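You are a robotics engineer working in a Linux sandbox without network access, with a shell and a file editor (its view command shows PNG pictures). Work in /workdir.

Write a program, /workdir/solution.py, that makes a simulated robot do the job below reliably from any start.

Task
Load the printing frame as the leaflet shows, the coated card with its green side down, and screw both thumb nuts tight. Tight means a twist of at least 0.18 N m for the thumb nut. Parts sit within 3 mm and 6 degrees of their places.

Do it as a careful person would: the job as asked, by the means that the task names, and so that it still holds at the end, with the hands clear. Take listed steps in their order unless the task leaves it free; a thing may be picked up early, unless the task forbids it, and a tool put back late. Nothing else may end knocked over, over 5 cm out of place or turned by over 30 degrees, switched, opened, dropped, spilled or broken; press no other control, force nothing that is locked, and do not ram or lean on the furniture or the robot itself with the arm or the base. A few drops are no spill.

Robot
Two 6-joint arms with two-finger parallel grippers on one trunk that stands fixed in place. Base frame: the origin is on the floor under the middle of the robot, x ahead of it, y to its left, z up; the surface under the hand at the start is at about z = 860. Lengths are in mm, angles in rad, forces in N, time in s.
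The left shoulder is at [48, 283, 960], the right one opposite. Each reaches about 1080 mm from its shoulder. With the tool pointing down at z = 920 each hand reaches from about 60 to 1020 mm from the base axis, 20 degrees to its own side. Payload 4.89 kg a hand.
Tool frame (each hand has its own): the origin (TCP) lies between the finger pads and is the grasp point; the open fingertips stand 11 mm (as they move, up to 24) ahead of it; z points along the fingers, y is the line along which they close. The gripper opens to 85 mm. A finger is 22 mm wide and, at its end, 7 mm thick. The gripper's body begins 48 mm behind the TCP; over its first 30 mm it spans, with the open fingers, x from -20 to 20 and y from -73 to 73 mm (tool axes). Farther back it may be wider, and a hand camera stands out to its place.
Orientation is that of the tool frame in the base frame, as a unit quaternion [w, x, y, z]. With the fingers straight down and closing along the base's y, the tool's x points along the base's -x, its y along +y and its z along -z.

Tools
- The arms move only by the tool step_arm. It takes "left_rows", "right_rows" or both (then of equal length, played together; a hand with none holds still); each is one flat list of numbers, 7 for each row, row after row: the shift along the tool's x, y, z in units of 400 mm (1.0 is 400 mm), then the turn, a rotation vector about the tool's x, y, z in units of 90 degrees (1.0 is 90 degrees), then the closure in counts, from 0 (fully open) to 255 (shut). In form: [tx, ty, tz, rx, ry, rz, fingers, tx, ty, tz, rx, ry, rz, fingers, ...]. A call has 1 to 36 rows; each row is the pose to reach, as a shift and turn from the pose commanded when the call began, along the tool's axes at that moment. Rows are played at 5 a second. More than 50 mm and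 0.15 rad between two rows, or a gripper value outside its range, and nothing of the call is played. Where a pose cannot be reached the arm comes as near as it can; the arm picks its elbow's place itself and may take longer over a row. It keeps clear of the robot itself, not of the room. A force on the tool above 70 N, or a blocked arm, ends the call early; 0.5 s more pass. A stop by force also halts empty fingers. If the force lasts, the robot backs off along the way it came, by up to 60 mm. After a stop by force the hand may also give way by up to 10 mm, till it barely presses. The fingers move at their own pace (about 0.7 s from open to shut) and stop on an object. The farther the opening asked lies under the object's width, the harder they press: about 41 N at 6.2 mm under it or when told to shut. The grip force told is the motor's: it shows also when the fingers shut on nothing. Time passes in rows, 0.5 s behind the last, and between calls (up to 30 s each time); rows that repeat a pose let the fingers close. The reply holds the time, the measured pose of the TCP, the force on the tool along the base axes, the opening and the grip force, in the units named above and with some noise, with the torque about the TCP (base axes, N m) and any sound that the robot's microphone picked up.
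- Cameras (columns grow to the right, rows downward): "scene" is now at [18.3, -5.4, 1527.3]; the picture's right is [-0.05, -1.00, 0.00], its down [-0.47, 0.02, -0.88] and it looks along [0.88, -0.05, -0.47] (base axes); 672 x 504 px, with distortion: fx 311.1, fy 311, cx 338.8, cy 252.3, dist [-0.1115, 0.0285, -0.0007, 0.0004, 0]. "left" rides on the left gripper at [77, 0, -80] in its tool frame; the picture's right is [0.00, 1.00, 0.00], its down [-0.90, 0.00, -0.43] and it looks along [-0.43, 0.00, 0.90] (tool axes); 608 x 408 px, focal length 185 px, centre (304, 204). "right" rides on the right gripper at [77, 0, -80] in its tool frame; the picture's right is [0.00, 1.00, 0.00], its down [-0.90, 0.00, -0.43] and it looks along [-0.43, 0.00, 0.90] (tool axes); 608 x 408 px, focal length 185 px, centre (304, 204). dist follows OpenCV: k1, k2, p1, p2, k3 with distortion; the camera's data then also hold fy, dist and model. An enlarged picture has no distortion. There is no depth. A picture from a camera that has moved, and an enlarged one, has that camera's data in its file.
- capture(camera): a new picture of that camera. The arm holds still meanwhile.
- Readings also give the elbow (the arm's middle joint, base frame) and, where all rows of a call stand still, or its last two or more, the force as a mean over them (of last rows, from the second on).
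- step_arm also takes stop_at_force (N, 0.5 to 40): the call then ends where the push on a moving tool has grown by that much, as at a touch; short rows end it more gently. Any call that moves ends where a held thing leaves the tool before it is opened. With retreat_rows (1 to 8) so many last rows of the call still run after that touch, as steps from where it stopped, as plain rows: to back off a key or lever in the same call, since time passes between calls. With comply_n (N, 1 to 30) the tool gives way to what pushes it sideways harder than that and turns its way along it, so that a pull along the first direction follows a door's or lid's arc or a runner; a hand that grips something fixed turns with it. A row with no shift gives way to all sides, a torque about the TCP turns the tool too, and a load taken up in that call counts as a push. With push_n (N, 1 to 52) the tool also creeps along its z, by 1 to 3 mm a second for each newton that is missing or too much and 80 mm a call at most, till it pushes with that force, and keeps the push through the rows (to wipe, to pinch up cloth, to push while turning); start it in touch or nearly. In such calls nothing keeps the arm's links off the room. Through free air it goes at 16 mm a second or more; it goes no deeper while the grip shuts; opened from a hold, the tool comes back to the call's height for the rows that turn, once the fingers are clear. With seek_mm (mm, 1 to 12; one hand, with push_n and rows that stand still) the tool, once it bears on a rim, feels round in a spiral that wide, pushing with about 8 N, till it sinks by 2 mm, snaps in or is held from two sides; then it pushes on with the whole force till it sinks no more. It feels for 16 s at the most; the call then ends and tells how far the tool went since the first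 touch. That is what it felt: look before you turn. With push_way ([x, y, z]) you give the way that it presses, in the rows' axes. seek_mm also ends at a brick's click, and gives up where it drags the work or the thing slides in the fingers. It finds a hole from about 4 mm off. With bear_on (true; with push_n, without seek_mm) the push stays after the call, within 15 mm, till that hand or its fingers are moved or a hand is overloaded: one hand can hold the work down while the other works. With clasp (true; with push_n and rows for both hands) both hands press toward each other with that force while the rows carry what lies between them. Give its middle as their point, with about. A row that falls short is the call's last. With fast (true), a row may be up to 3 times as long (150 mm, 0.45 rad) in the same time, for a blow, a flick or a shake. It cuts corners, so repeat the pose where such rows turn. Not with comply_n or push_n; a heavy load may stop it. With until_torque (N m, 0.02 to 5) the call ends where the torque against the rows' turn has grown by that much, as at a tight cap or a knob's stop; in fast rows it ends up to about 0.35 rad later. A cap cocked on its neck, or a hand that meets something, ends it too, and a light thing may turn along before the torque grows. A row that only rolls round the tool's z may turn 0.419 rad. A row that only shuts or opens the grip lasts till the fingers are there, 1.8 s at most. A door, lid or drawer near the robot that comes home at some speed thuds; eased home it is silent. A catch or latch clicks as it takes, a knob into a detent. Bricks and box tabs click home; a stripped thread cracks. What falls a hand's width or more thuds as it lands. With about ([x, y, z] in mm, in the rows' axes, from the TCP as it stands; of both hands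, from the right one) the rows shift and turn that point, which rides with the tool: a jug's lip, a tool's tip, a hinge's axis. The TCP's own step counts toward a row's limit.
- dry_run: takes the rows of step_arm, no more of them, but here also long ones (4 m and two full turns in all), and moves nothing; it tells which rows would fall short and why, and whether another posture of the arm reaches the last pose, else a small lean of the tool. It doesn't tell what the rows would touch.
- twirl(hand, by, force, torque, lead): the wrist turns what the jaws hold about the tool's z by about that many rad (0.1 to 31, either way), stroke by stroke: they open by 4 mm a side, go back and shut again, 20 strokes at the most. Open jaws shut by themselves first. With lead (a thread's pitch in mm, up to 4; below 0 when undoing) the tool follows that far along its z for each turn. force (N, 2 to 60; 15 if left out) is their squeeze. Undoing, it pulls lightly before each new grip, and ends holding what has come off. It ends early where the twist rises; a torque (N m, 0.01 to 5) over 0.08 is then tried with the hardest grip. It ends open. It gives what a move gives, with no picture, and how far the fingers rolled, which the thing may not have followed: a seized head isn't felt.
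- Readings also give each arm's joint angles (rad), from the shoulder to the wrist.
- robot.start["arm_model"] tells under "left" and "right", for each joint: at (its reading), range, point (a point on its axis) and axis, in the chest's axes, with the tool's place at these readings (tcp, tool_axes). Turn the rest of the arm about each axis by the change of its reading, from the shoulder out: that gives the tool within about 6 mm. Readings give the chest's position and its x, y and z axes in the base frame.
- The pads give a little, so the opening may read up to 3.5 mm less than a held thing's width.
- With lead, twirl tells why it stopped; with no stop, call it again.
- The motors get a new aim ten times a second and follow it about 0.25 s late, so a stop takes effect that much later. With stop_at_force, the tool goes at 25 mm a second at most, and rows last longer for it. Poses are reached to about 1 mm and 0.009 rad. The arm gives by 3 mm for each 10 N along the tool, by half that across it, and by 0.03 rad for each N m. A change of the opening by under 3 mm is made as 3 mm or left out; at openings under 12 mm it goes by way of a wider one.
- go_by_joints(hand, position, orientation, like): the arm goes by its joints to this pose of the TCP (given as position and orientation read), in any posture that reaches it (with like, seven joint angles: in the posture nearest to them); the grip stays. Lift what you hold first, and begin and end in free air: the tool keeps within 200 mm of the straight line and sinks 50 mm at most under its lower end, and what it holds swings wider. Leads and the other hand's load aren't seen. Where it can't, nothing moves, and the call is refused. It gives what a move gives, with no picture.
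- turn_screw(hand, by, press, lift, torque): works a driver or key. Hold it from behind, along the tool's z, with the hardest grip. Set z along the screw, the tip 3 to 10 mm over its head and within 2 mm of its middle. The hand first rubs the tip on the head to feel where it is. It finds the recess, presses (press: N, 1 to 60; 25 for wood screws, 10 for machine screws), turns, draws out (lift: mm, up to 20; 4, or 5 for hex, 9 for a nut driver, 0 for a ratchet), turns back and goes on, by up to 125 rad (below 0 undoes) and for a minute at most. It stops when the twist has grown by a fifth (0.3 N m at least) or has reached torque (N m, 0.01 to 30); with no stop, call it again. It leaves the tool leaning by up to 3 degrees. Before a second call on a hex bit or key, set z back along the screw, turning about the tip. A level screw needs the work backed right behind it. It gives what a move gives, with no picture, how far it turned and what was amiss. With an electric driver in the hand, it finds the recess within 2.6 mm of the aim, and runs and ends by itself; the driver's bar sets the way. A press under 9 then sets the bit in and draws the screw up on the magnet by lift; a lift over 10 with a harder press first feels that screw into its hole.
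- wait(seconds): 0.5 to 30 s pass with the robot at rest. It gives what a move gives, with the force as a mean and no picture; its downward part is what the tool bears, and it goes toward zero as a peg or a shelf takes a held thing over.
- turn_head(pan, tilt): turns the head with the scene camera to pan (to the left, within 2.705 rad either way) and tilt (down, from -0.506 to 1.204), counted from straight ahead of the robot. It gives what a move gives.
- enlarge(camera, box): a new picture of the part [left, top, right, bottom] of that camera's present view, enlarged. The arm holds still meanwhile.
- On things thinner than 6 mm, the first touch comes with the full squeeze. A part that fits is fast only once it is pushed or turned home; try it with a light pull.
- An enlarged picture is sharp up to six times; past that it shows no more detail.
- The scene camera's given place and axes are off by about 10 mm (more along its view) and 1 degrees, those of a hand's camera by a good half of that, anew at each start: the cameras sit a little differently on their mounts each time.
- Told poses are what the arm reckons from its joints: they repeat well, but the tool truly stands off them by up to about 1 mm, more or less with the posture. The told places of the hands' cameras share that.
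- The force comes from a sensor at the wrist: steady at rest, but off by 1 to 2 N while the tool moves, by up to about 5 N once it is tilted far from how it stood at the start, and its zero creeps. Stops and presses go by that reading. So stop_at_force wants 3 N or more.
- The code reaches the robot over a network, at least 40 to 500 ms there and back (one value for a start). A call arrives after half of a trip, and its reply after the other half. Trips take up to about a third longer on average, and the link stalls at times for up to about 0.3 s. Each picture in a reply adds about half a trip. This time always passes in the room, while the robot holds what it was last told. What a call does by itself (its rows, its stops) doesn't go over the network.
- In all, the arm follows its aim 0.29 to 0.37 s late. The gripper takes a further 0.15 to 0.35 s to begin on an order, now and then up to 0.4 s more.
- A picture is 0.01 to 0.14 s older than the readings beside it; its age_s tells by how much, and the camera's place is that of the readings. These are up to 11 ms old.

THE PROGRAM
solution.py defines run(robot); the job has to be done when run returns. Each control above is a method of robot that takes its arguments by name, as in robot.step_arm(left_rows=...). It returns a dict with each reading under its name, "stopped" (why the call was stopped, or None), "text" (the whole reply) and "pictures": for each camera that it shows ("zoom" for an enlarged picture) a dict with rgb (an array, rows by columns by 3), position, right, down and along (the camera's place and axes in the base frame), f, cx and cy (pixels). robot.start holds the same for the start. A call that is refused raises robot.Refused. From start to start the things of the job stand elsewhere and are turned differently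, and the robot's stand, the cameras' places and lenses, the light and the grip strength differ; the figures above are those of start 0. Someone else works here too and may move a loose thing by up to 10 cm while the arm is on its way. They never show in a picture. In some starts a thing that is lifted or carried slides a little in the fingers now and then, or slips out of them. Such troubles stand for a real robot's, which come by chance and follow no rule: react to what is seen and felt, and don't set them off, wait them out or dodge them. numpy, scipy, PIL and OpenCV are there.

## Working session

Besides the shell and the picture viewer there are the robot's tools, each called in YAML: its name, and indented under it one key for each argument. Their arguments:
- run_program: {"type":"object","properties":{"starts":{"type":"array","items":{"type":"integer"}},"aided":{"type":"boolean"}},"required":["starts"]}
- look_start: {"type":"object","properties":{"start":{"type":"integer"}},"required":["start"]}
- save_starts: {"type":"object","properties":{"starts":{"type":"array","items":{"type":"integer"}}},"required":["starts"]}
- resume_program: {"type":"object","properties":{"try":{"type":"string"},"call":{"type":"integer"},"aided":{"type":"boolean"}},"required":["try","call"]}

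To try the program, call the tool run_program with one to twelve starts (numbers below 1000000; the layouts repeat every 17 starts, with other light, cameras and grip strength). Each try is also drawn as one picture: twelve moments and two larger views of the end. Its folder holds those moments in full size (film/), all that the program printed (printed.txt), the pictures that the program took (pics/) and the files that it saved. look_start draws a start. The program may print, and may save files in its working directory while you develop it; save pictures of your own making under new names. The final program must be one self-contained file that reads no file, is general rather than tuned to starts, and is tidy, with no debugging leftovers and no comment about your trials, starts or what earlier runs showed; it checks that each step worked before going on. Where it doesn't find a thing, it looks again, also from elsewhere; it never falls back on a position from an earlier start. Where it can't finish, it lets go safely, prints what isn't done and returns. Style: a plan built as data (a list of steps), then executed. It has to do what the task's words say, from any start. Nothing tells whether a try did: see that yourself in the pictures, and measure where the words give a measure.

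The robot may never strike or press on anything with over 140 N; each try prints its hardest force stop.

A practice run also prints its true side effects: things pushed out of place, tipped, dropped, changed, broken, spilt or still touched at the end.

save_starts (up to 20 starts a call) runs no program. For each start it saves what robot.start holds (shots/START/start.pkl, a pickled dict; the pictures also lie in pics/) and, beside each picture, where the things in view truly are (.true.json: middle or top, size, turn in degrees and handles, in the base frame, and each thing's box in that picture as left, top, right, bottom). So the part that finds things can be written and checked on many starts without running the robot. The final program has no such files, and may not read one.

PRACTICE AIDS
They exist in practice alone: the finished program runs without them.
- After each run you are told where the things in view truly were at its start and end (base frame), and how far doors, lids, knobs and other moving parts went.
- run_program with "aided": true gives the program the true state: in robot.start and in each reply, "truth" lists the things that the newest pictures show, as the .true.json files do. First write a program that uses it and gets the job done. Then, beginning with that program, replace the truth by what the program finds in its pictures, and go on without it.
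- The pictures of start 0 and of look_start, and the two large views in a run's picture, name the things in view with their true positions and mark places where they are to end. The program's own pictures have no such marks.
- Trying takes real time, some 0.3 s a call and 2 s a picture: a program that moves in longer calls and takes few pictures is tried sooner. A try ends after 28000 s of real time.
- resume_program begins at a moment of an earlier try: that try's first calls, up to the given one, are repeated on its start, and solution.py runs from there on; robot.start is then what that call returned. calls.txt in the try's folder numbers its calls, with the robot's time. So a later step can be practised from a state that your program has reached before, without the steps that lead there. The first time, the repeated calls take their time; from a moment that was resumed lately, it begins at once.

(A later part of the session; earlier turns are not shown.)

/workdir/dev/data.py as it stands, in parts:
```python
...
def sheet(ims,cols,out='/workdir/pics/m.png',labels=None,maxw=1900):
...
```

run_program:
  starts: [200,201,202,203,204,205,206,207,208,209]
  aided: false

```text
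start 200: the program ran to its end; ended at 1196 s after 566 calls; force stops 0; side effects: none; picture: runs/030_start200/film.png
truly, at the start (base frame, mm): glass pane middle [885.0, 225.0, 879.0], turned -90.0 degrees; fern negative middle [780.0, 110.0, 879.0], turned -90.0 degrees; coated card middle [780.0, 225.0, 879.0], turned -90.0 degrees; felt pad middle [780.0, -285.0, 879.0], turned -90.0 degrees; pressure back middle [780.0, -165.0, 881.0], turned -90.0 degrees; pressure bar middle [890.0, -190.0, 880.0], turned -90.0 degrees; thumb nut middle [835.0, -263.0, 875.0], turned -6.0 degrees; thumb nut middle [844.0, -313.0, 875.0], turned 34.0 degrees
truly, at the end (base frame, mm): glass pane middle [875.0, -20.0, 873.0], turned -89.0 degrees; fern negative middle [875.0, -20.0, 876.0], turned -89.0 degrees; coated card middle [875.0, -20.0, 878.0], turned -89.0 degrees; felt pad middle [875.0, -20.0, 881.0], turned -89.0 degrees; pressure back middle [876.0, -19.0, 885.0], turned -90.0 degrees; pressure bar middle [876.0, -19.0, 890.0], turned -89.0 degrees; thumb nut middle [876.0, -76.0, 899.0], turned -172.0 degrees; thumb nut middle [875.0, 36.0, 900.0], turned -43.0 degrees; yellow t-shirt middle [792.0, 420.0, 892.0], its own corners (two of the hem, then the upper outer ends) [[736.0, 382.0, 861.0], [776.0, 403.0, 861.0], [872.0, 372.0, 865.0], [753.0, 511.0, 861.0]], the middle of its top edge [868.0, 467.0, 869.0], 23% lying open; blue fern tea towel middle [611.0, -714.0, 880.0], its own corners [[495.0, -801.0, 863.0], [639.0, -759.0, 861.0], [740.0, -683.0, 874.0], [545.0, -680.0, 861.0]], 30% lying open
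truly, parts that move: painting bench top left drawer slides from 0 (shut) to 601 (open) mm: 0 at the start, 0 to 0 on the way, 0 at the end; ultrasonic run key slides from 0 (shut) to 4 (open) mm: -0 at the start, -0 to -0 on the way, -0 at the end; painting bench bottom left drawer slides from 0 (shut) to 601 (open) mm: 0 at the start, 0 to 0 on the way, 0 at the end; painting bench top right drawer slides from 0 (shut) to 601 (open) mm: 0 at the start, 0 to 0 on the way, 0 at the end; painting bench bottom right drawer slides from 0 (shut) to 601 (open) mm: 0 at the start, 0 to 0 on the way, 0 at the end
Done: find the frame and the parts.
Done: lay in the glass pane.
Done: lay in the negative.
Setback: the left hand did not arrive: stopped in row 5 (left hand): the held thing left the tool; the commanded pose is now the measured one.
Looking again: the coated card is not where it was.
Done: lay in the coated card, green side down.
Done: lay in the felt pad.
Done: lay in the pressure back.
Done: put the pressure bar over the studs.
Setback: the right hand did not arrive: stopped in row 17 (right hand): the held thing left the tool; the commanded pose is now the measured one.
Looking again: a nut is not where it was.
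Done: set the first nut on a stud.
Done: run the first nut down.
Done: set the second nut on a stud.
Done: run the second nut down.
Done: tighten both nuts.
Done: take the hands clear.

start 201: the program ran to its end; ended at 1223 s after 537 calls; force stops 0; side effects: none; picture: runs/030_start201/film.png
truly, at the start (base frame, mm): glass pane middle [835.0, 225.0, 879.0], turned -90.0 degrees; fern negative middle [730.0, 110.0, 879.0], turned -90.0 degrees; coated card middle [730.0, 225.0, 879.0], turned -90.0 degrees; felt pad middle [730.0, -285.0, 879.0], turned -90.0 degrees; pressure back middle [730.0, -165.0, 881.0], turned -90.0 degrees; pressure bar middle [840.0, -190.0, 880.0], turned -90.0 degrees; thumb nut middle [870.0, -351.0, 868.0], turned -180.0 degrees; thumb nut middle [892.0, -218.0, 875.0], turned -81.0 degrees; printing frame parts board middle [780.0, -30.0, 869.0], turned -90.0 degrees; printing frame middle [825.0, -20.0, 888.0], turned -90.0 degrees; paint rag middle [756.0, -458.0, 861.0], its own corners [[836.0, -530.0, 861.0], [828.0, -382.0, 863.0], [681.0, -388.0, 863.0], [689.0, -535.0, 862.0]], 100% lying open; yellow t-shirt middle [742.0, 420.0, 892.0], its own corners (two of the hem, then the upper outer ends) [[686.0, 382.0, 861.0], [726.0, 403.0, 861.0], [822.0, 372.0, 865.0], [703.0, 511.0, 861.0]], the middle of its top edge [818.0, 467.0, 869.0], 23% lying open
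truly, at the end (base frame, mm): glass pane middle [824.0, -20.0, 873.0], turned -91.0 degrees; fern negative middle [825.0, -20.0, 876.0], turned -90.0 degrees; coated card middle [825.0, -19.0, 878.0], turned -91.0 degrees; felt pad middle [825.0, -20.0, 881.0], turned -91.0 degrees; pressure back middle [824.0, -20.0, 886.0], turned -91.0 degrees; pressure bar middle [824.0, -21.0, 891.0], turned -91.0 degrees; thumb nut middle [825.0, 36.0, 900.0], turned 115.0 degrees; thumb nut middle [824.0, -76.0, 900.0], turned -82.0 degrees; yellow t-shirt middle [742.0, 420.0, 892.0], its own corners (two of the hem, then the upper outer ends) [[686.0, 382.0, 861.0], [726.0, 403.0, 861.0], [822.0, 372.0, 865.0], [703.0, 511.0, 861.0]], the middle of its top edge [818.0, 467.0, 869.0], 23% lying open; paint rag middle [756.0, -458.0, 861.0], its own corners [[836.0, -530.0, 861.0], [828.0, -382.0, 863.0], [681.0, -388.0, 863.0], [689.0, -535.0, 862.0]], 100% lying open; blue fern tea towel middle [561.0, -714.0, 880.0], its own corners [[445.0, -801.0, 863.0], [589.0, -759.0, 861.0], [690.0, -683.0, 874.0], [495.0, -680.0, 861.0]], 30% lying open
truly, parts that move: ultrasonic run key slides from 0 (shut) to 4 (open) mm: -0 at the start, -0 to -0 on the way, -0 at the end; painting bench top left drawer slides from 0 (shut) to 601 (open) mm: 0 at the start, 0 to 0 on the way, 0 at the end; painting bench top right drawer slides from 0 (shut) to 601 (open) mm: 0 at the start, 0 to 0 on the way, 0 at the end; painting bench bottom right drawer slides from 0 (shut) to 601 (open) mm: 0 at the start, 0 to 0 on the way, 0 at the end; painting bench bottom left drawer slides from 0 (shut) to 601 (open) mm: 0 at the start, 0 to 0 on the way, 0 at the end
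Done: find the frame and the parts.
Setback: the left hand did not arrive: stopped in row 9 (left hand): the held thing left the tool; the commanded pose is now the measured one.
Looking again: the glass pane is not where it was.
Done: lay in the glass pane.
Done: lay in the negative.
Done: lay in the coated card, green side down.
Done: lay in the felt pad.
Done: lay in the pressure back.
Done: put the pressure bar over the studs.
Done: set the first nut on a stud.
Done: run the first nut down.
Done: set the second nut on a stud.
Done: run the second nut down.
Done: tighten both nuts.
Done: take the hands clear.

start 202: the program ran to its end; ended at 1291 s after 634 calls; force stops 0; side effects: none; picture: runs/030_start202/film.png
truly, at the start (base frame, mm): glass pane middle [835.0, 175.0, 879.0], turned -90.0 degrees; fern negative middle [730.0, 60.0, 879.0], turned -90.0 degrees; coated card middle [730.0, 175.0, 879.0], turned -90.0 degrees; felt pad middle [730.0, -335.0, 879.0], turned -90.0 degrees; pressure back middle [730.0, -215.0, 881.0], turned -90.0 degrees; pressure bar middle [840.0, -240.0, 880.0], turned -90.0 degrees; thumb nut middle [913.0, -225.0, 873.0], turned -90.0 degrees; thumb nut middle [889.0, -404.0, 873.0], turned -179.0 degrees; printing frame parts board middle [780.0, -80.0, 869.0], turned -90.0 degrees; printing frame middle [825.0, -70.0, 888.0], turned -90.0 degrees; yellow t-shirt middle [742.0, 370.0, 892.0], its own corners (two of the hem, then the upper outer ends) [[686.0, 332.0, 861.0], [726.0, 353.0, 861.0], [822.0, 322.0, 865.0], [703.0, 461.0, 861.0]], the middle of its top edge [818.0, 417.0, 869.0], 23% lying open; paint rag middle [756.0, -508.0, 861.0], its own corners [[836.0, -580.0,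 861.0], [828.0, -432.0, 863.0], [681.0, -438.0, 863.0], [689.0, -585.0, 862.0]], 100% lying open
truly, at the end (base frame, mm): glass pane middle [824.0, -71.0, 873.0], turned -90.0 degrees; fern negative middle [825.0, -71.0, 876.0], turned -90.0 degrees; coated card middle [824.0, -70.0, 878.0], turned -90.0 degrees; felt pad middle [824.0, -70.0, 881.0], turned -90.0 degrees; pressure back middle [824.0, -70.0, 885.0], turned -90.0 degrees; pressure bar middle [824.0, -70.0, 890.0], turned -90.0 degrees; thumb nut middle [825.0, -127.0, 899.0], turned 18.0 degrees; thumb nut middle [824.0, -15.0, 899.0], turned -148.0 degrees; yellow t-shirt middle [742.0, 370.0, 892.0], its own corners (two of the hem, then the upper outer ends) [[686.0, 332.0, 861.0], [726.0, 353.0, 861.0], [822.0, 322.0, 865.0], [703.0, 461.0, 861.0]], the middle of its top edge [818.0, 417.0, 869.0], 23% lying open; paint rag middle [756.0, -508.0, 861.0], its own corners [[836.0, -580.0, 861.0], [828.0, -432.0, 863.0], [681.0, -438.0, 863.0], [689.0, -585.0, 862.0]], 100% lying open
truly, parts that move: ultrasonic run key slides from 0 (shut) to 4 (open) mm: -0 at the start, -0 to -0 on the way, -0 at the end; painting bench top left drawer slides from 0 (shut) to 601 (open) mm: 0 at the start, 0 to 0 on the way, 0 at the end; painting bench top right drawer slides from 0 (shut) to 601 (open) mm: 0 at the start, 0 to 0 on the way, 0 at the end; painting bench bottom right drawer slides from 0 (shut) to 601 (open) mm: 0 at the start, 0 to 0 on the way, 0 at the end; painting bench bottom left drawer slides from 0 (shut) to 601 (open) mm: 0 at the start, 0 to 0 on the way, 0 at the end
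Done: find the frame and the parts.
Done: lay in the glass pane.
Done: lay in the negative.
Done: lay in the coated card, green side down.
Done: lay in the felt pad.
Done: lay in the pressure back.
Done: put the pressure bar over the studs.
Setback: the first nut does not go into its place.
Looking again: a nut is not where it was.
Done: set the first nut on a stud.
Done: run the first nut down.
Done: set the second nut on a stud.
Done: run the second nut down.
Done: tighten both nuts.
Done: take the hands clear.

start 203: the program ran to its end; ended at 1120 s after 523 calls; force stops 0; side effects: none; picture: runs/030_start203/film.png
truly, at the start (base frame, mm): glass pane middle [835.0, 175.0, 879.0], turned -90.0 degrees; fern negative middle [730.0, 60.0, 879.0], turned -90.0 degrees; coated card middle [730.0, 175.0, 879.0], turned -90.0 degrees; felt pad middle [730.0, -335.0, 879.0], turned -90.0 degrees; pressure back middle [730.0, -215.0, 881.0], turned -90.0 degrees; pressure bar middle [840.0, -240.0, 880.0], turned -90.0 degrees; thumb nut middle [888.0, -358.0, 875.0], turned -9.0 degrees; thumb nut middle [885.0, -433.0, 867.0], turned 18.0 degrees; yellow t-shirt middle [742.0, 370.0, 892.0], its own corners (two of the hem, then the upper outer ends) [[686.0, 332.0, 861.0], [726.0, 353.0, 861.0], [822.0, 322.0, 865.0], [703.0, 461.0, 861.0]], the middle of its top edge [818.0, 417.0, 869.0], 23% lying open; printing frame parts board middle [780.0, -80.0, 869.0], turned -90.0 degrees; airbrush colour cup middle [880.0, 310.0, 876.0], turned 90.0 degrees
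truly, at the end (base frame, mm): glass pane middle [825.0, -68.0, 873.0], turned -90.0 degrees; fern negative middle [825.0, -69.0, 876.0], turned -90.0 degrees; coated card middle [825.0, -68.0, 878.0], turned -90.0 degrees; felt pad middle [825.0, -69.0, 881.0], turned -90.0 degrees; pressure back middle [824.0, -68.0, 885.0], turned -90.0 degrees; pressure bar middle [824.0, -68.0, 890.0], turned -90.0 degrees; thumb nut middle [825.0, -124.0, 899.0], turned 2.0 degrees; thumb nut middle [825.0, -12.0, 899.0], turned 38.0 degrees; yellow t-shirt middle [742.0, 370.0, 892.0], its own corners (two of the hem, then the upper outer ends) [[686.0, 332.0, 861.0], [726.0, 353.0, 861.0], [822.0, 322.0, 865.0], [703.0, 461.0, 861.0]], the middle of its top edge [818.0, 417.0, 869.0], 23% lying open; paint rag middle [756.0, -508.0, 861.0], its own corners [[836.0, -580.0, 861.0], [828.0, -432.0, 863.0], [681.0, -438.0, 863.0], [689.0, -585.0, 862.0]], 100% lying open
truly, parts that move: ultrasonic run key slides from 0 (shut) to 4 (open) mm: -0 at the start, -0 to -0 on the way, -0 at the end; painting bench top left drawer slides from 0 (shut) to 601 (open) mm: 0 at the start, 0 to 0 on the way, 0 at the end; painting bench top right drawer slides from 0 (shut) to 601 (open) mm: 0 at the start, 0 to 0 on the way, 0 at the end; painting bench bottom right drawer slides from 0 (shut) to 601 (open) mm: 0 at the start, 0 to 0 on the way, 0 at the end; painting bench bottom left drawer slides from 0 (shut) to 601 (open) mm: 0 at the start, 0 to 0 on the way, 0 at the end
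Done: find the frame and the parts.
Done: lay in the glass pane.
Done: lay in the negative.
Done: lay in the coated card, green side down.
Done: lay in the felt pad.
Done: lay in the pressure back.
Done: put the pressure bar over the studs.
Done: set the first nut on a stud.
Done: run the first nut down.
Setback: the fingers met something over the second nut.
Done: set the second nut on a stud.
Done: run the second nut down.
Done: tighten both nuts.
Done: take the hands clear.

start 204: the program ran to its end; ended at 1174 s after 592 calls; force stops 0; side effects: none; picture: runs/030_start204/film.png
truly, at the start (base frame, mm): glass pane middle [885.0, 225.0, 879.0], turned -90.0 degrees; fern negative middle [780.0, 110.0, 879.0], turned -90.0 degrees; coated card middle [780.0, 225.0, 879.0], turned -90.0 degrees; felt pad middle [780.0, -285.0, 879.0], turned -90.0 degrees; pressure back middle [780.0, -165.0, 881.0], turned -90.0 degrees; pressure bar middle [890.0, -190.0, 880.0], turned -90.0 degrees; thumb nut middle [839.0, -231.0, 875.0], turned -97.0 degrees; thumb nut middle [725.0, -331.0, 875.0], turned 2.0 degrees; yellow t-shirt middle [791.0, 420.0, 892.0], its own corners (two of the hem, then the upper outer ends) [[736.0, 382.0, 861.0], [775.0, 404.0, 861.0], [872.0, 372.0, 865.0], [753.0, 511.0, 861.0]], the middle of its top edge [868.0, 467.0, 869.0], 23% lying open; paint rag middle [807.0, -457.0, 861.0], its own corners [[887.0, -529.0, 861.0], [878.0, -382.0, 863.0], [731.0, -387.0, 863.0], [740.0, -535.0, 862.0]], 100% lying open
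truly, at the end (base frame, mm): glass pane middle [875.0, -19.0, 873.0], turned -90.0 degrees; fern negative middle [875.0, -20.0, 876.0], turned -89.0 degrees; coated card middle [875.0, -20.0, 878.0], turned -89.0 degrees; felt pad middle [875.0, -20.0, 881.0], turned -89.0 degrees; pressure back middle [875.0, -19.0, 885.0], turned -89.0 degrees; pressure bar middle [875.0, -20.0, 890.0], turned -89.0 degrees; thumb nut middle [874.0, 37.0, 900.0], turned -143.0 degrees; thumb nut middle [875.0, -75.0, 899.0], turned 169.0 degrees; yellow t-shirt middle [791.0, 420.0, 892.0], its own corners (two of the hem, then the upper outer ends) [[736.0, 382.0, 861.0], [775.0, 404.0, 861.0], [872.0, 372.0, 865.0], [753.0, 511.0, 861.0]], the middle of its top edge [868.0, 467.0, 869.0], 23% lying open; blue fern tea towel middle [611.0, -714.0, 880.0], its own corners [[496.0, -801.0, 863.0], [640.0, -759.0, 861.0], [740.0, -683.0, 874.0], [545.0, -680.0, 861.0]], 30% lying open
truly, parts that move: painting bench top left drawer slides from 0 (shut) to 601 (open) mm: 0 at the start, 0 to 0 on the way, 0 at the end; ultrasonic run key slides from 0 (shut) to 4 (open) mm: -0 at the start, -0 to -0 on the way, -0 at the end; painting bench bottom left drawer slides from 0 (shut) to 601 (open) mm: 0 at the start, 0 to 0 on the way, 0 at the end; painting bench top right drawer slides from 0 (shut) to 601 (open) mm: 0 at the start, 0 to 0 on the way, 0 at the end; painting bench bottom right drawer slides from 0 (shut) to 601 (open) mm: 0 at the start, 0 to 0 on the way, 0 at the end
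Done: find the frame and the parts.
Done: lay in the glass pane.
Done: lay in the negative.
Done: lay in the coated card, green side down.
Done: lay in the felt pad.
Done: lay in the pressure back.
Done: put the pressure bar over the studs.
Done: set the first nut on a stud.
Done: run the first nut down.
Done: set the second nut on a stud.
Done: run the second nut down.
Done: tighten both nuts.
Done: take the hands clear.

start 205: the program ran to its end; ended at 1041 s after 503 calls; force stops 0; side effects: none; picture: runs/030_start205/film.png
truly, at the start (base frame, mm): glass pane middle [885.0, 275.0, 879.0], turned -90.0 degrees; fern negative middle [780.0, 160.0, 879.0], turned -90.0 degrees; coated card middle [780.0, 275.0, 879.0], turned -90.0 degrees; felt pad middle [780.0, -235.0, 879.0], turned -90.0 degrees; pressure back middle [780.0, -115.0, 881.0], turned -90.0 degrees; pressure bar middle [890.0, -140.0, 880.0], turned -90.0 degrees; thumb nut middle [701.0, -227.0, 868.0], turned 49.0 degrees; thumb nut middle [939.0, -154.0, 875.0], turned 165.0 degrees; yellow t-shirt middle [792.0, 470.0, 892.0], its own corners (two of the hem, then the upper outer ends) [[736.0, 432.0, 861.0], [776.0, 453.0, 861.0], [872.0, 422.0, 865.0], [753.0, 561.0, 861.0]], the middle of its top edge [868.0, 517.0, 869.0], 23% lying open
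truly, at the end (base frame, mm): glass pane middle [876.0, 30.0, 873.0], turned -90.0 degrees; fern negative middle [876.0, 31.0, 876.0], turned -90.0 degrees; coated card middle [876.0, 30.0, 878.0], turned -90.0 degrees; felt pad middle [876.0, 31.0, 881.0], turned -91.0 degrees; pressure back middle [875.0, 31.0, 886.0], turned -90.0 degrees; pressure bar middle [875.0, 30.0, 891.0], turned -90.0 degrees; thumb nut middle [876.0, -26.0, 900.0], turned -40.0 degrees; thumb nut middle [876.0, 86.0, 900.0], turned 54.0 degrees; blue fern tea towel middle [611.0, -664.0, 880.0], its own corners [[495.0, -751.0, 863.0], [639.0, -709.0, 861.0], [740.0, -633.0, 874.0], [545.0, -630.0, 861.0]], 30% lying open; yellow t-shirt middle [792.0, 470.0, 892.0], its own corners (two of the hem, then the upper outer ends) [[736.0, 432.0, 861.0], [776.0, 453.0, 861.0], [872.0, 422.0, 865.0], [753.0, 561.0, 861.0]], the middle of its top edge [868.0, 517.0, 869.0], 23% lying open
truly, parts that move: painting bench top left drawer slides from 0 (shut) to 601 (open) mm: 0 at the start, 0 to 0 on the way, 0 at the end; painting bench bottom left drawer slides from 0 (shut) to 601 (open) mm: 0 at the start, 0 to 0 on the way, 0 at the end; painting bench top right drawer slides from 0 (shut) to 601 (open) mm: 0 at the start, 0 to 0 on the way, 0 at the end; painting bench bottom right drawer slides from 0 (shut) to 601 (open) mm: 0 at the start, 0 to 0 on the way, 0 at the end
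Done: find the frame and the parts.
Done: lay in the glass pane.
Done: lay in the negative.
Done: lay in the coated card, green side down.
Done: lay in the felt pad.
Done: lay in the pressure back.
Done: put the pressure bar over the studs.
Done: set the first nut on a stud.
Done: run the first nut down.
Done: set the second nut on a stud.
Done: run the second nut down.
Looking again: the first nut does not lie as it did.
Done: tighten both nuts.
Done: take the hands clear.

start 206: the program ran to its end; ended at 1077 s after 525 calls; force stops 0; side effects: none; picture: runs/030_start206/film.png
truly, at the start (base frame, mm): glass pane middle [885.0, 325.0, 879.0], turned -90.0 degrees; fern negative middle [780.0, 210.0, 879.0], turned -90.0 degrees; coated card middle [780.0, 325.0, 879.0], turned -90.0 degrees; felt pad middle [780.0, -185.0, 879.0], turned -90.0 degrees; pressure back middle [780.0, -65.0, 881.0], turned -90.0 degrees; pressure bar middle [890.0, -90.0, 880.0], turned -90.0 degrees; thumb nut middle [701.0, -111.0, 868.0], turned -162.0 degrees; thumb nut middle [959.0, -90.0, 868.0], turned -37.0 degrees; yellow t-shirt middle [792.0, 520.0, 892.0], its own corners (two of the hem, then the upper outer ends) [[736.0, 482.0, 861.0], [776.0, 503.0, 861.0], [872.0, 472.0, 865.0], [753.0, 611.0, 861.0]], the middle of its top edge [868.0, 567.0, 869.0], 23% lying open; airbrush colour cup middle [930.0, 460.0, 876.0], turned 90.0 degrees
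truly, at the end (base frame, mm): glass pane middle [875.0, 79.0, 873.0], turned -90.0 degrees; fern negative middle [874.0, 79.0, 876.0], turned -89.0 degrees; coated card middle [874.0, 79.0, 878.0], turned -89.0 degrees; felt pad middle [874.0, 79.0, 881.0], turned -90.0 degrees; pressure back middle [874.0, 79.0, 885.0], turned -89.0 degrees; pressure bar middle [874.0, 80.0, 890.0], turned -89.0 degrees; thumb nut middle [874.0, 135.0, 899.0], turned -119.0 degrees; thumb nut middle [875.0, 23.0, 899.0], turned -45.0 degrees; blue fern tea towel middle [611.0, -614.0, 880.0], its own corners [[495.0, -701.0, 863.0], [639.0, -659.0, 861.0], [740.0, -583.0, 874.0], [545.0, -580.0, 861.0]], 30% lying open; yellow t-shirt middle [792.0, 520.0, 892.0], its own corners (two of the hem, then the upper outer ends) [[736.0, 482.0, 861.0], [776.0, 503.0, 861.0], [872.0, 472.0, 865.0], [753.0, 611.0, 861.0]], the middle of its top edge [868.0, 567.0, 869.0], 23% lying open
truly, parts that move: painting bench top left drawer slides from 0 (shut) to 601 (open) mm: 0 at the start, 0 to 0 on the way, 0 at the end; ultrasonic run key slides from 0 (shut) to 4 (open) mm: -0 at the start, -0 to -0 on the way, -0 at the end; painting bench top right drawer slides from 0 (shut) to 601 (open) mm: 0 at the start, 0 to 0 on the way, 0 at the end; painting bench bottom right drawer slides from 0 (shut) to 601 (open) mm: 0 at the start, 0 to 0 on the way, 0 at the end; painting bench bottom left drawer slides from 0 (shut) to 601 (open) mm: 0 at the start, 0 to 0 on the way, 0 at the end
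Done: find the frame and the parts.
Done: lay in the glass pane.
Done: lay in the negative.
Setback: the left hand did not arrive: stopped in row 9 (left hand): the held thing left the tool; the commanded pose is now the measured one.
Looking again: the coated card is not where it was.
Done: lay in the coated card, green side down.
Done: lay in the felt pad.
Done: lay in the pressure back.
Done: put the pressure bar over the studs.
Done: set the first nut on a stud.
Done: run the first nut down.
Setback: the left hand did not arrive: stopped in row 5 (left hand): the held thing left the tool; the commanded pose is now the measured one.
Looking again: a nut is not where it was.
Done: set the second nut on a stud.
Done: run the second nut down.
Done: tighten both nuts.
Done: take the hands clear.

start 207: the program ran to its end; ended at 1076 s after 504 calls; force stops 0; side effects: none; picture: runs/030_start207/film.png
truly, at the start (base frame, mm): glass pane middle [835.0, 275.0, 879.0], turned -90.0 degrees; fern negative middle [730.0, 160.0, 879.0], turned -90.0 degrees; coated card middle [730.0, 275.0, 879.0], turned -90.0 degrees; felt pad middle [730.0, -235.0, 879.0], turned -90.0 degrees; pressure back middle [730.0, -115.0, 881.0], turned -90.0 degrees; pressure bar middle [840.0, -140.0, 880.0], turned -90.0 degrees; thumb nut middle [652.0, -211.0, 870.0], turned 117.0 degrees; thumb nut middle [829.0, -304.0, 867.0], turned 125.0 degrees; yellow t-shirt middle [742.0, 470.0, 892.0], its own corners (two of the hem, then the upper outer ends) [[686.0, 432.0, 861.0], [726.0, 453.0, 861.0], [822.0, 422.0, 865.0], [703.0, 561.0, 861.0]], the middle of its top edge [818.0, 517.0, 869.0], 23% lying open; airbrush colour cup middle [880.0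, 410.0, 876.0], turned 90.0 degrees; airbrush colour cup middle [880.0, 470.0, 876.0], turned 90.0 degrees; separated paint bottle middle [880.0, 580.0, 908.0], turned 90.0 degrees; ultrasonic run key middle [971.0, 358.0, 890.0], slid to -0.0 (shut 0.0, open 4.0); separated paint bottle middle [880.0, 650.0, 908.0], turned 90.0 degrees
truly, at the end (base frame, mm): glass pane middle [826.0, 30.0, 873.0], turned -90.0 degrees; fern negative middle [825.0, 30.0, 876.0], turned -90.0 degrees; coated card middle [826.0, 30.0, 878.0], turned -91.0 degrees; felt pad middle [825.0, 30.0, 881.0], turned -91.0 degrees; pressure back middle [825.0, 31.0, 886.0], turned -91.0 degrees; pressure bar middle [825.0, 30.0, 891.0], turned -91.0 degrees; thumb nut middle [826.0, 86.0, 900.0], turned -39.0 degrees; thumb nut middle [825.0, -26.0, 900.0], turned 159.0 degrees; blue fern tea towel middle [561.0, -664.0, 880.0], its own corners [[445.0, -751.0, 863.0], [589.0, -709.0, 861.0], [690.0, -633.0, 874.0], [495.0, -630.0, 861.0]], 30% lying open; yellow t-shirt middle [742.0, 470.0, 892.0], its own corners (two of the hem, then the upper outer ends) [[686.0, 432.0, 861.0], [726.0, 453.0, 861.0], [822.0, 422.0, 865.0], [703.0, 561.0, 861.0]], the middle of its top edge [818.0, 517.0, 869.0], 23% lying open; paint rag middle [756.0, -408.0, 861.0], its own corners [[836.0, -480.0, 861.0], [828.0, -332.0, 863.0], [681.0, -338.0, 863.0], [689.0, -485.0, 862.0]], 100% lying open
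truly, parts that move: ultrasonic run key slides from 0 (shut) to 4 (open) mm: -0 at the start, -0 to -0 on the way, -0 at the end; painting bench top left drawer slides from 0 (shut) to 601 (open) mm: 0 at the start, 0 to 0 on the way, 0 at the end; painting bench top right drawer slides from 0 (shut) to 601 (open) mm: 0 at the start, 0 to 0 on the way, 0 at the end; painting bench bottom right drawer slides from 0 (shut) to 601 (open) mm: 0 at the start, 0 to 0 on the way, 0 at the end; painting bench bottom left drawer slides from 0 (shut) to 601 (open) mm: 0 at the start, 0 to 0 on the way, 0 at the end
Done: find the frame and the parts.
Done: lay in the glass pane.
Done: lay in the negative.
Done: lay in the coated card, green side down.
Done: lay in the felt pad.
Done: lay in the pressure back.
Done: put the pressure bar over the studs.
Setback: the right hand did not arrive: stopped in row 6 (right hand): the held thing left the tool; the commanded pose is now the measured one.
Looking again: a nut is not where it was.
Done: set the first nut on a stud.
Done: run the first nut down.
Done: set the second nut on a stud.
Done: run the second nut down.
Done: tighten both nuts.
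Done: take the hands clear.

start 208: the program ran to its end; ended at 1172 s after 627 calls; force stops 0; side effects: none; picture: runs/030_start208/film.png
truly, at the start (base frame, mm): glass pane middle [835.0, 275.0, 879.0], turned -90.0 degrees; fern negative middle [730.0, 160.0, 879.0], turned -90.0 degrees; coated card middle [730.0, 275.0, 879.0], turned -90.0 degrees; felt pad middle [730.0, -235.0, 879.0], turned -90.0 degrees; pressure back middle [730.0, -115.0, 881.0], turned -90.0 degrees; pressure bar middle [840.0, -140.0, 880.0], turned -90.0 degrees; thumb nut middle [898.0, -193.0, 875.0], turned 3.0 degrees; thumb nut middle [695.0, -30.0, 875.0], turned 2.0 degrees; yellow t-shirt middle [742.0, 470.0, 892.0], its own corners (two of the hem, then the upper outer ends) [[686.0, 432.0, 861.0], [726.0, 453.0, 861.0], [822.0, 422.0, 865.0], [703.0, 561.0, 861.0]], the middle of its top edge [818.0, 517.0, 869.0], 23% lying open; printing frame parts board middle [780.0, 20.0, 869.0], turned -90.0 degrees; airbrush colour cup middle [880.0, 410.0, 876.0], turned 90.0 degrees; paint rag middle [756.0, -408.0, 861.0], its own corners [[836.0, -480.0, 861.0], [828.0, -332.0, 863.0], [681.0, -338.0, 863.0], [689.0, -485.0, 862.0]], 100% lying open; printing frame middle [825.0, 30.0, 887.0], turned -90.0 degrees
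truly, at the end (base frame, mm): glass pane middle [826.0, 30.0, 873.0], turned -91.0 degrees; fern negative middle [826.0, 30.0, 876.0], turned -90.0 degrees; coated card middle [825.0, 30.0, 878.0], turned -91.0 degrees; felt pad middle [825.0, 30.0, 881.0], turned -91.0 degrees; pressure back middle [825.0, 31.0, 886.0], turned -91.0 degrees; pressure bar middle [824.0, 29.0, 891.0], turned -90.0 degrees; thumb nut middle [825.0, -26.0, 900.0], turned 4.0 degrees; thumb nut middle [826.0, 86.0, 900.0], turned -51.0 degrees; blue fern tea towel middle [561.0, -664.0, 880.0], its own corners [[445.0, -751.0, 863.0], [589.0, -709.0, 861.0], [690.0, -633.0, 874.0], [495.0, -630.0, 861.0]], 30% lying open; yellow t-shirt middle [742.0, 470.0, 892.0], its own corners (two of the hem, then the upper outer ends) [[686.0, 432.0, 861.0], [726.0, 453.0, 861.0], [822.0, 422.0, 865.0], [703.0, 561.0, 861.0]], the middle of its top edge [818.0, 517.0, 869.0], 23% lying open; paint rag middle [756.0, -408.0, 861.0], its own corners [[836.0, -480.0, 861.0], [828.0, -332.0, 863.0], [681.0, -338.0, 863.0], [689.0, -485.0, 862.0]], 100% lying open
truly, parts that move: ultrasonic run key slides from 0 (shut) to 4 (open) mm: -0 at the start, -0 to -0 on the way, -0 at the end; painting bench top left drawer slides from 0 (shut) to 601 (open) mm: 0 at the start, 0 to 0 on the way, 0 at the end; painting bench top right drawer slides from 0 (shut) to 601 (open) mm: 0 at the start, 0 to 0 on the way, 0 at the end; painting bench bottom right drawer slides from 0 (shut) to 601 (open) mm: 0 at the start, 0 to 0 on the way, 0 at the end; painting bench bottom left drawer slides from 0 (shut) to 601 (open) mm: 0 at the start, 0 to 0 on the way, 0 at the end
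Done: find the frame and the parts.
Done: lay in the glass pane.
Done: lay in the negative.
Done: lay in the coated card, green side down.
Done: lay in the felt pad.
Done: lay in the pressure back.
Done: put the pressure bar over the studs.
Done: set the first nut on a stud.
Done: run the first nut down.
Setback: the second nut does not go into its place.
Looking again: a nut is not where it was.
Done: set the second nut on a stud.
Done: run the second nut down.
Done: tighten both nuts.
Done: take the hands clear.

start 209: the program ran to its end; ended at 1115 s after 503 calls; force stops 0; side effects: none; picture: runs/030_start209/film.png
truly, at the start (base frame, mm): glass pane middle [835.0, 275.0, 879.0], turned -90.0 degrees; fern negative middle [730.0, 160.0, 879.0], turned -90.0 degrees; coated card middle [730.0, 275.0, 879.0], turned -90.0 degrees; felt pad middle [730.0, -235.0, 879.0], turned -90.0 degrees; pressure back middle [730.0, -115.0, 881.0], turned -90.0 degrees; pressure bar middle [840.0, -140.0, 880.0], turned -90.0 degrees; thumb nut middle [826.0, -273.0, 875.0], turned 86.0 degrees; thumb nut middle [915.0, -112.0, 867.0], turned 105.0 degrees; yellow t-shirt middle [742.0, 470.0, 892.0], its own corners (two of the hem, then the upper outer ends) [[686.0, 432.0, 861.0], [726.0, 453.0, 861.0], [822.0, 422.0, 865.0], [703.0, 561.0, 861.0]], the middle of its top edge [818.0, 517.0, 869.0], 23% lying open; printing frame parts board middle [780.0, 20.0, 869.0], turned -90.0 degrees; printing frame middle [825.0, 30.0, 887.0], turned -90.0 degrees
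truly, at the end (base frame, mm): glass pane middle [824.0, 30.0, 873.0], turned -90.0 degrees; fern negative middle [824.0, 31.0, 876.0], turned -90.0 degrees; coated card middle [824.0, 31.0, 878.0], turned -90.0 degrees; felt pad middle [824.0, 31.0, 881.0], turned -90.0 degrees; pressure back middle [824.0, 31.0, 886.0], turned -90.0 degrees; pressure bar middle [823.0, 31.0, 891.0], turned -90.0 degrees; thumb nut middle [824.0, 86.0, 900.0], turned -22.0 degrees; thumb nut middle [824.0, -26.0, 900.0], turned 106.0 degrees; blue fern tea towel middle [561.0, -664.0, 880.0], its own corners [[445.0, -751.0, 863.0], [589.0, -709.0, 861.0], [690.0, -633.0, 874.0], [495.0, -630.0, 861.0]], 30% lying open; yellow t-shirt middle [742.0, 470.0, 892.0], its own corners (two of the hem, then the upper outer ends) [[686.0, 432.0, 861.0], [726.0, 453.0, 861.0], [822.0, 422.0, 865.0], [703.0, 561.0, 861.0]], the middle of its top edge [818.0, 517.0, 869.0], 23% lying open; paint rag middle [756.0, -408.0, 861.0], its own corners [[836.0, -480.0, 861.0], [828.0, -332.0, 863.0], [681.0, -338.0, 863.0], [689.0, -485.0, 862.0]], 100% lying open
truly, parts that move: ultrasonic run key slides from 0 (shut) to 4 (open) mm: -0 at the start, -0 to -0 on the way, -0 at the end; painting bench top left drawer slides from 0 (shut) to 601 (open) mm: 0 at the start, 0 to 0 on the way, 0 at the end; painting bench top right drawer slides from 0 (shut) to 601 (open) mm: 0 at the start, 0 to 0 on the way, 0 at the end; painting bench bottom right drawer slides from 0 (shut) to 601 (open) mm: 0 at the start, 0 to 0 on the way, 0 at the end; painting bench bottom left drawer slides from 0 (shut) to 601 (open) mm: 0 at the start, 0 to 0 on the way, 0 at the end
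Done: find the frame and the parts.
Done: lay in the glass pane.
Done: lay in the negative.
Done: lay in the coated card, green side down.
Done: lay in the felt pad.
Done: lay in the pressure back.
Done: put the pressure bar over the studs.
Done: set the first nut on a stud.
Done: run the first nut down.
Setback: a nut is not where it was.
Looking again: a nut is not where it was.
Done: set the second nut on a stud.
Done: run the second nut down.
Done: tighten both nuts.
Done: take the hands clear.
```

```bash
cd /workdir; ls runs/030_start202; ls runs/030_start202/pics | wc -l; ls runs/030_start202/pics | head -8; ls runs/030_start202/film; cat runs/030_start202/printed.txt | tail -12; grep -n enlarge runs/030_start202/calls.txt | awk -F: '{print $2}' | awk '{printf "%s@%s ",$1,$2}' | fold -w 220
```

```text
calls.txt
film
film.png
pics
printed.txt
solution.py
262
000_left.json
000_left.png
000_right.json
000_right.png
000_scene.json
000_scene.png
004_zoom.json
004_zoom.png
00_0s.png
01_39s.png
02_81s.png
03_148s.png
04_213s.png
05_303s.png
06_418s.png
07_581s.png
08_768s.png
09_949s.png
10_1110s.png
11_1291s.png
Done: lay in the coated card, green side down.
Done: lay in the felt pad.
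Done: lay in the pressure back.
Done: put the pressure bar over the studs.
Setback: the first nut does not go into its place.
Looking again: a nut is not where it was.
Done: set the first nut on a stud.
Done: run the first nut down.
Done: set the second nut on a stud.
Done: run the second nut down.
Done: tighten both nuts.
Done: take the hands clear.
3@5.7 5@13.8 7@18.8 9@24.0 11@28.9 13@32.2 14@33.4 15@34.6 16@36.1 17@39.4 18@43.9 19@46.2 22@55.4 24@63.5 26@68.5 28@73.5 30@78.1 32@80.9 33@81.9 34@83.1 35@84.9 36@86.7 37@87.8 38@89.0 41@98.2 43@106.2 50@118.1 51@118.
7 53@120.4 54@121.0 64@134.7 65@135.0 67@138.0 70@152.5 76@162.8 77@163.4 79@165.4 80@166.1 97@192.1 98@192.5 101@201.8 104@212.9 111@230.1 121@252.7 122@253.6 124@255.6 125@256.6 132@267.0 133@267.5 135@272.0 137@275.6 
143@286.4 144@287.1 146@288.9 147@289.6 154@299.5 155@299.9 157@302.9 160@310.8 166@320.9 167@321.7 169@323.5 170@324.3 179@340.4 180@340.7 182@343.9 185@353.6 192@367.5 193@368.4 195@370.0 196@371.0 204@387.8 205@388.3 
208@393.0 210@397.4 212@418.6 218@430.7 220@432.8 228@446.4 230@450.8 232@457.5 238@470.5 239@470.9 241@472.6 242@472.8 316@572.0 318@574.1 320@576.1 321@576.6 323@581.5 325@583.5 327@588.0 330@626.1 331@626.5 337@640.1 
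339@642.2 350@658.5 352@662.9 354@668.8 360@681.0 361@681.3 363@682.9 364@683.2 372@697.8 374@699.7 376@704.0 378@708.7 379@709.1 434@810.6 435@811.0 439@819.9 441@824.4 443@832.0 450@845.9 451@846.2 453@847.8 454@848.1 
466@870.0 468@872.0 470@876.4 472@881.3 473@881.7 540@1006.7 541@1007.1 629@1283.5 630@1283.9 632@1286.1 633@1286.5 
```

View /workdir/runs/030_start202/film.png

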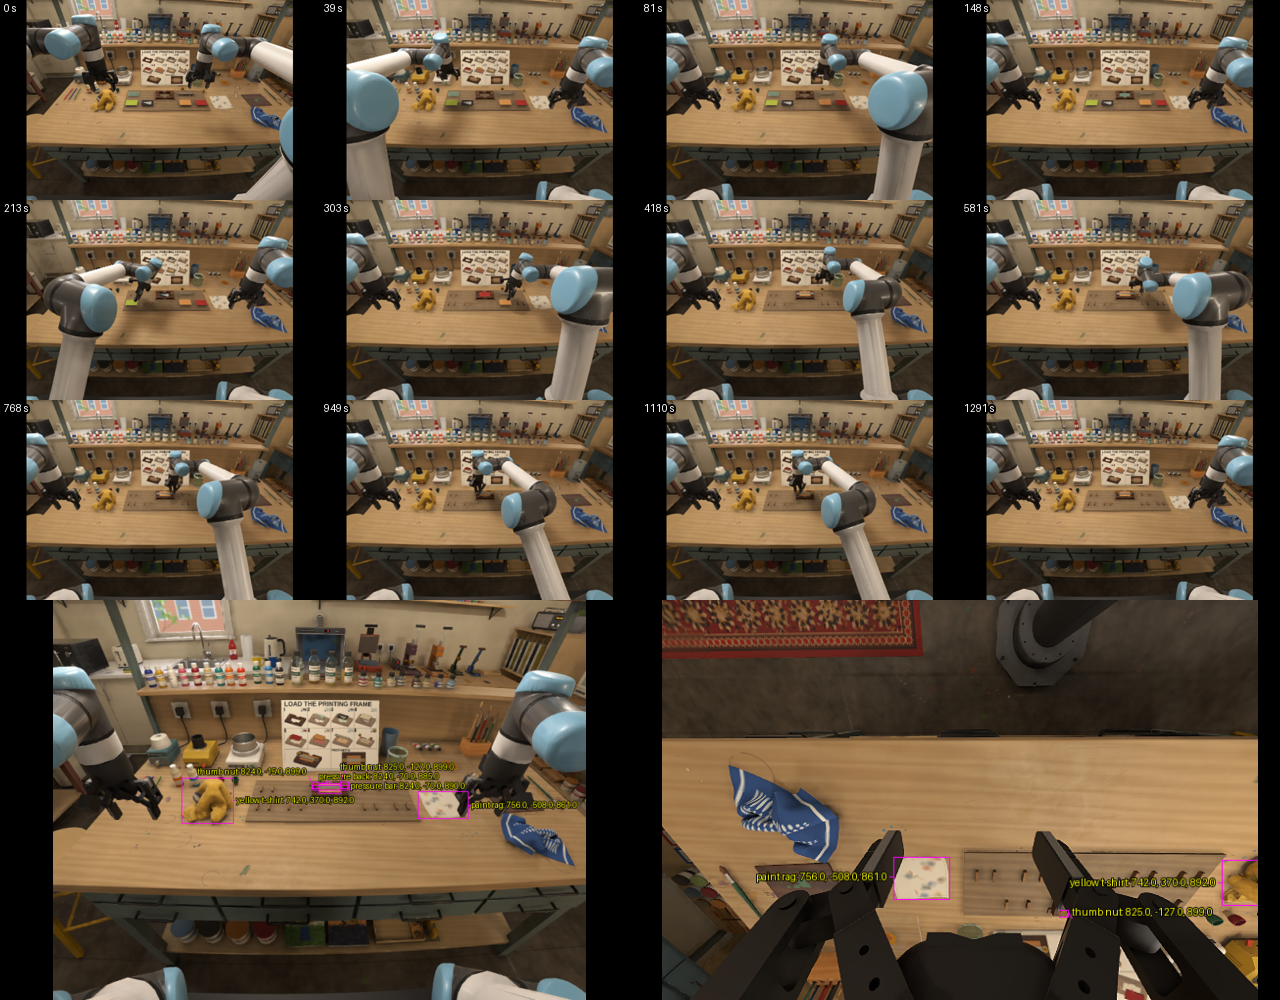

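```bash
cd /workdir/dev; cat data.py | head -40; cat > w16.py <<'E'
import sys,glob,cv2,numpy as np
from data import sheet
run=sys.argv[1]; ns=[int(x) for x in sys.argv[2:]]
sheet([cv2.imread(f'/workdir/runs/{run}/pics/{n:03d}_zoom.png')[...,::-1] for n in ns],3,labels=ns)
E
python w16.py 030_start202 228 230 232 238 239 241 242 316 320 321 323 330; sed -n 240,318p ../runs/030_start202/calls.txt | awk '{printf "%s@%s ",$1,$2}' | fold -w 220
```

```text
import pickle,glob,cv2,numpy as np
def logs(pattern='runs/01[45]_start*/log.pkl'):
    out={}
    for f in sorted(glob.glob('/workdir/'+pattern)):
        out[int(f.split('start')[1].split('/')[0])]=pickle.load(open(f,'rb'))
    return out
def pic(l):
    p=dict(l['pic']); p['rgb']=cv2.imdecode(p['rgb'],1); return p
def sheet(ims,cols,out='/workdir/pics/m.png',labels=None,maxw=1900):
    h=max(i.shape[0] for i in ims); w=max(i.shape[1] for i in ims); rows=-(-len(ims)//cols)
    M=np.zeros((rows*h,cols*w,3),np.uint8)
    for k,i in enumerate(ims):
        i=np.ascontiguousarray(i if i.ndim==3 else np.dstack([i]*3)).astype(np.uint8)
        if labels: cv2.putText(i,str(labels[k]),(3,14),0,.5,(255,255,0),1,16)
        M[k//cols*h:k//cols*h+i.shape[0],k%cols*w:k%cols*w+i.shape[1]]=i
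    if M.shape[1]>maxw: M=cv2.resize(M,(maxw,int(M.shape[0]*maxw/M.shape[1])),interpolation=cv2.INTER_AREA)
    cv2.imwrite(out,M[...,::-1])
240@472.4 241@472.6 242@472.8 243@474.4 244@475.5 245@477.1 246@478.4 247@479.5 248@480.9 249@482.4 250@483.7 251@484.8 252@486.0 253@487.6 254@488.9 255@490.1 256@491.2 257@492.8 258@494.1 259@495.2 260@496.4 261@498.0 
262@499.3 263@500.5 264@501.6 265@502.8 266@503.9 267@505.1 268@506.7 269@507.9 270@509.1 271@510.2 272@511.4 273@512.5 274@513.7 275@515.4 276@516.6 277@517.7 278@518.9 279@520.4 280@521.7 281@522.8 282@524.0 283@525.1 
284@526.3 285@527.4 286@529.1 287@530.4 288@531.5 289@532.8 290@534.4 291@535.6 292@536.7 293@537.9 294@539.5 295@540.6 296@541.8 297@543.0 298@544.1 299@545.8 300@547.1 301@548.2 302@549.4 303@550.6 304@551.7 305@553.3 
306@554.6 307@555.7 308@556.9 309@558.5 310@559.7 311@560.9 312@562.2 313@563.6 314@565.1 315@571.9 316@572.0 317@574.0 318@574.1 [ WARN:0@0.083] global loadsave.cpp:275 findDecoder imread_('/workdir/runs/030_start202/pics/232_zoom.png'): can't open/read file: check file path/integrity
Traceback (most recent call last):
  File "/workdir/dev/w16.py", line 4, in <module>
    sheet([cv2.imread(f'/workdir/runs/{run}/pics/{n:03d}_zoom.png')[...,::-1] for n in ns],3,labels=ns)
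           ~~~~~~~~~~~~~~~~~~~~~~~~~~~~~~~~~~~~~~~~~~~~~~~~~~~~~~~~^^^^^^^^^^
TypeError: 'NoneType' object is not subscriptable
```

View /workdir/pics/m.png

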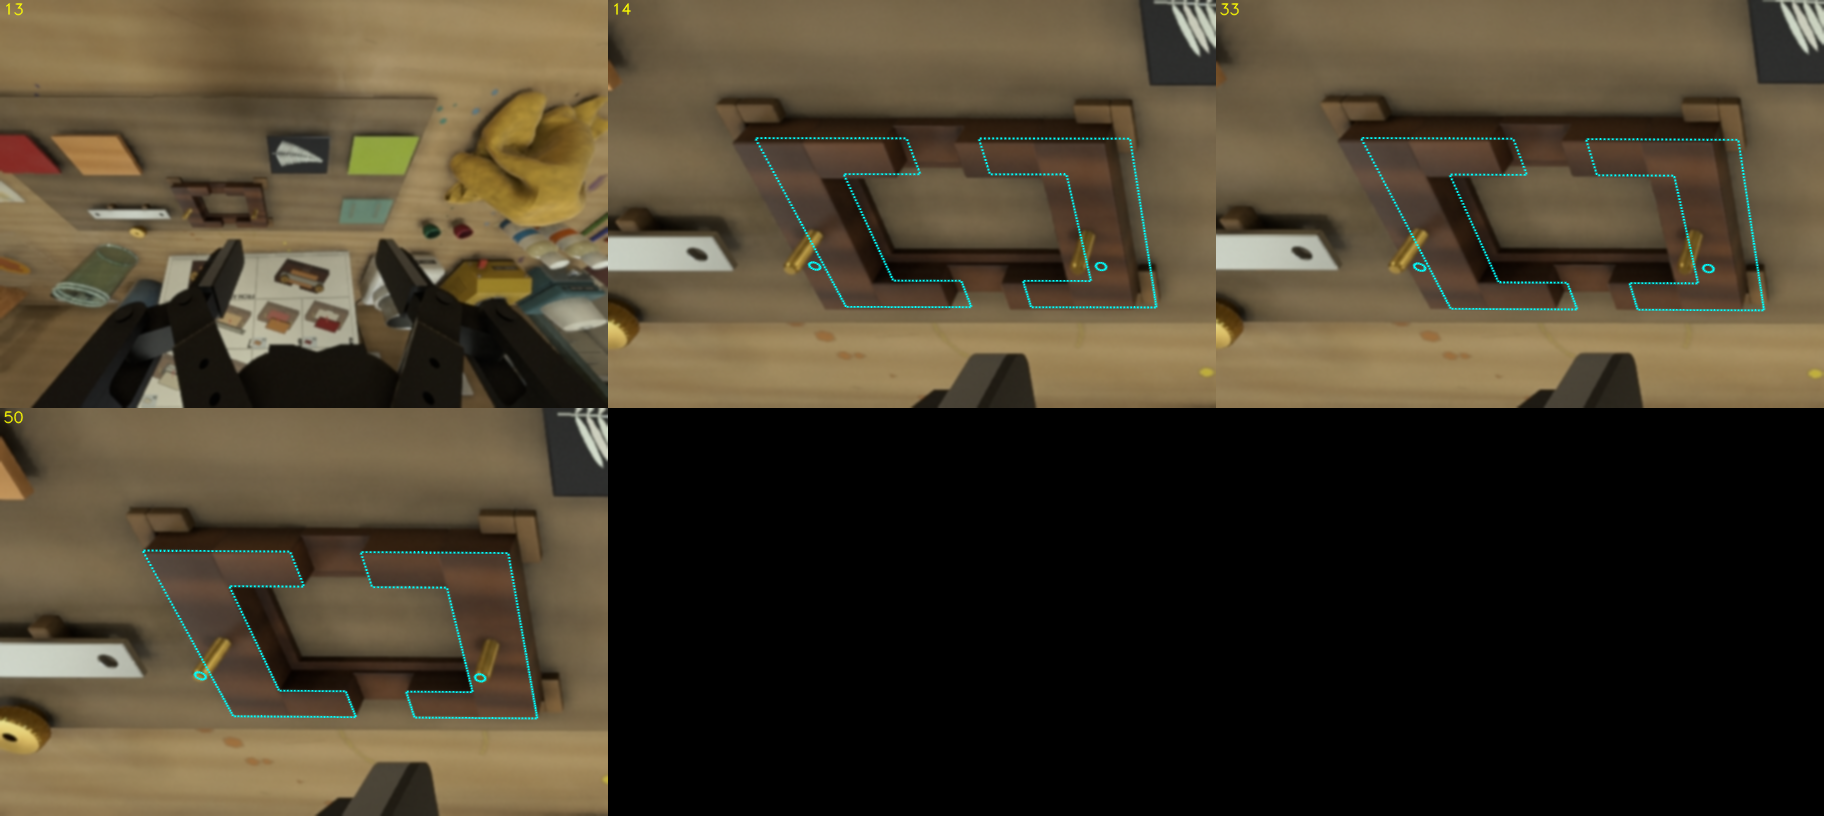

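```bash
cd /workdir/dev; ls ../runs/030_start202/pics/*zoom.png | xargs -n1 basename | cut -c1-3 | tr '\n' ' '; cat > w16.py <<'E'
import sys,glob,cv2,numpy as np
from data import sheet
def files(run):
    calls=[int(l.split()[0]) for l in open(f'/workdir/runs/{run}/calls.txt') if 'enlarge' in l]
    fs=sorted(glob.glob(f'/workdir/runs/{run}/pics/*_zoom.png'))
    assert len(calls)==len(fs),(len(calls),len(fs))
    return dict(zip(calls,fs))
if __name__=='__main__':
    run=sys.argv[1]; ns=[int(x) for x in sys.argv[2:]]; F=files(run)
    sheet([cv2.imread(F[n])[...,::-1] for n in ns],3,labels=ns)
E
python w16.py 030_start202 228 230 232 238 239 241 242 316 320 321 323 330
```

```text
004 007 009 013 015 018 019 020 021 022 024 025 030 033 036 039 041 044 045 046 047 048 050 051 055 058 067 068 070 071 083 084 086 090 097 098 100 102 121 122 126 130 138 149 150 152 153 161 162 165 167 174 175 177 178 185 186 189 192 199 200 202 203 213 214 216 219 227 228 230 231 240 241 244 247 250 256 258 267 269 271 278 279 281 282 359 361 363 364 367 369 371 375 376 382 384 396 398 400 406 407 409 410 419 421 423 425 426 484 485 489 491 493 500 501 503 504 517 519 521 523 524 594 595 687 688 690 691 
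```

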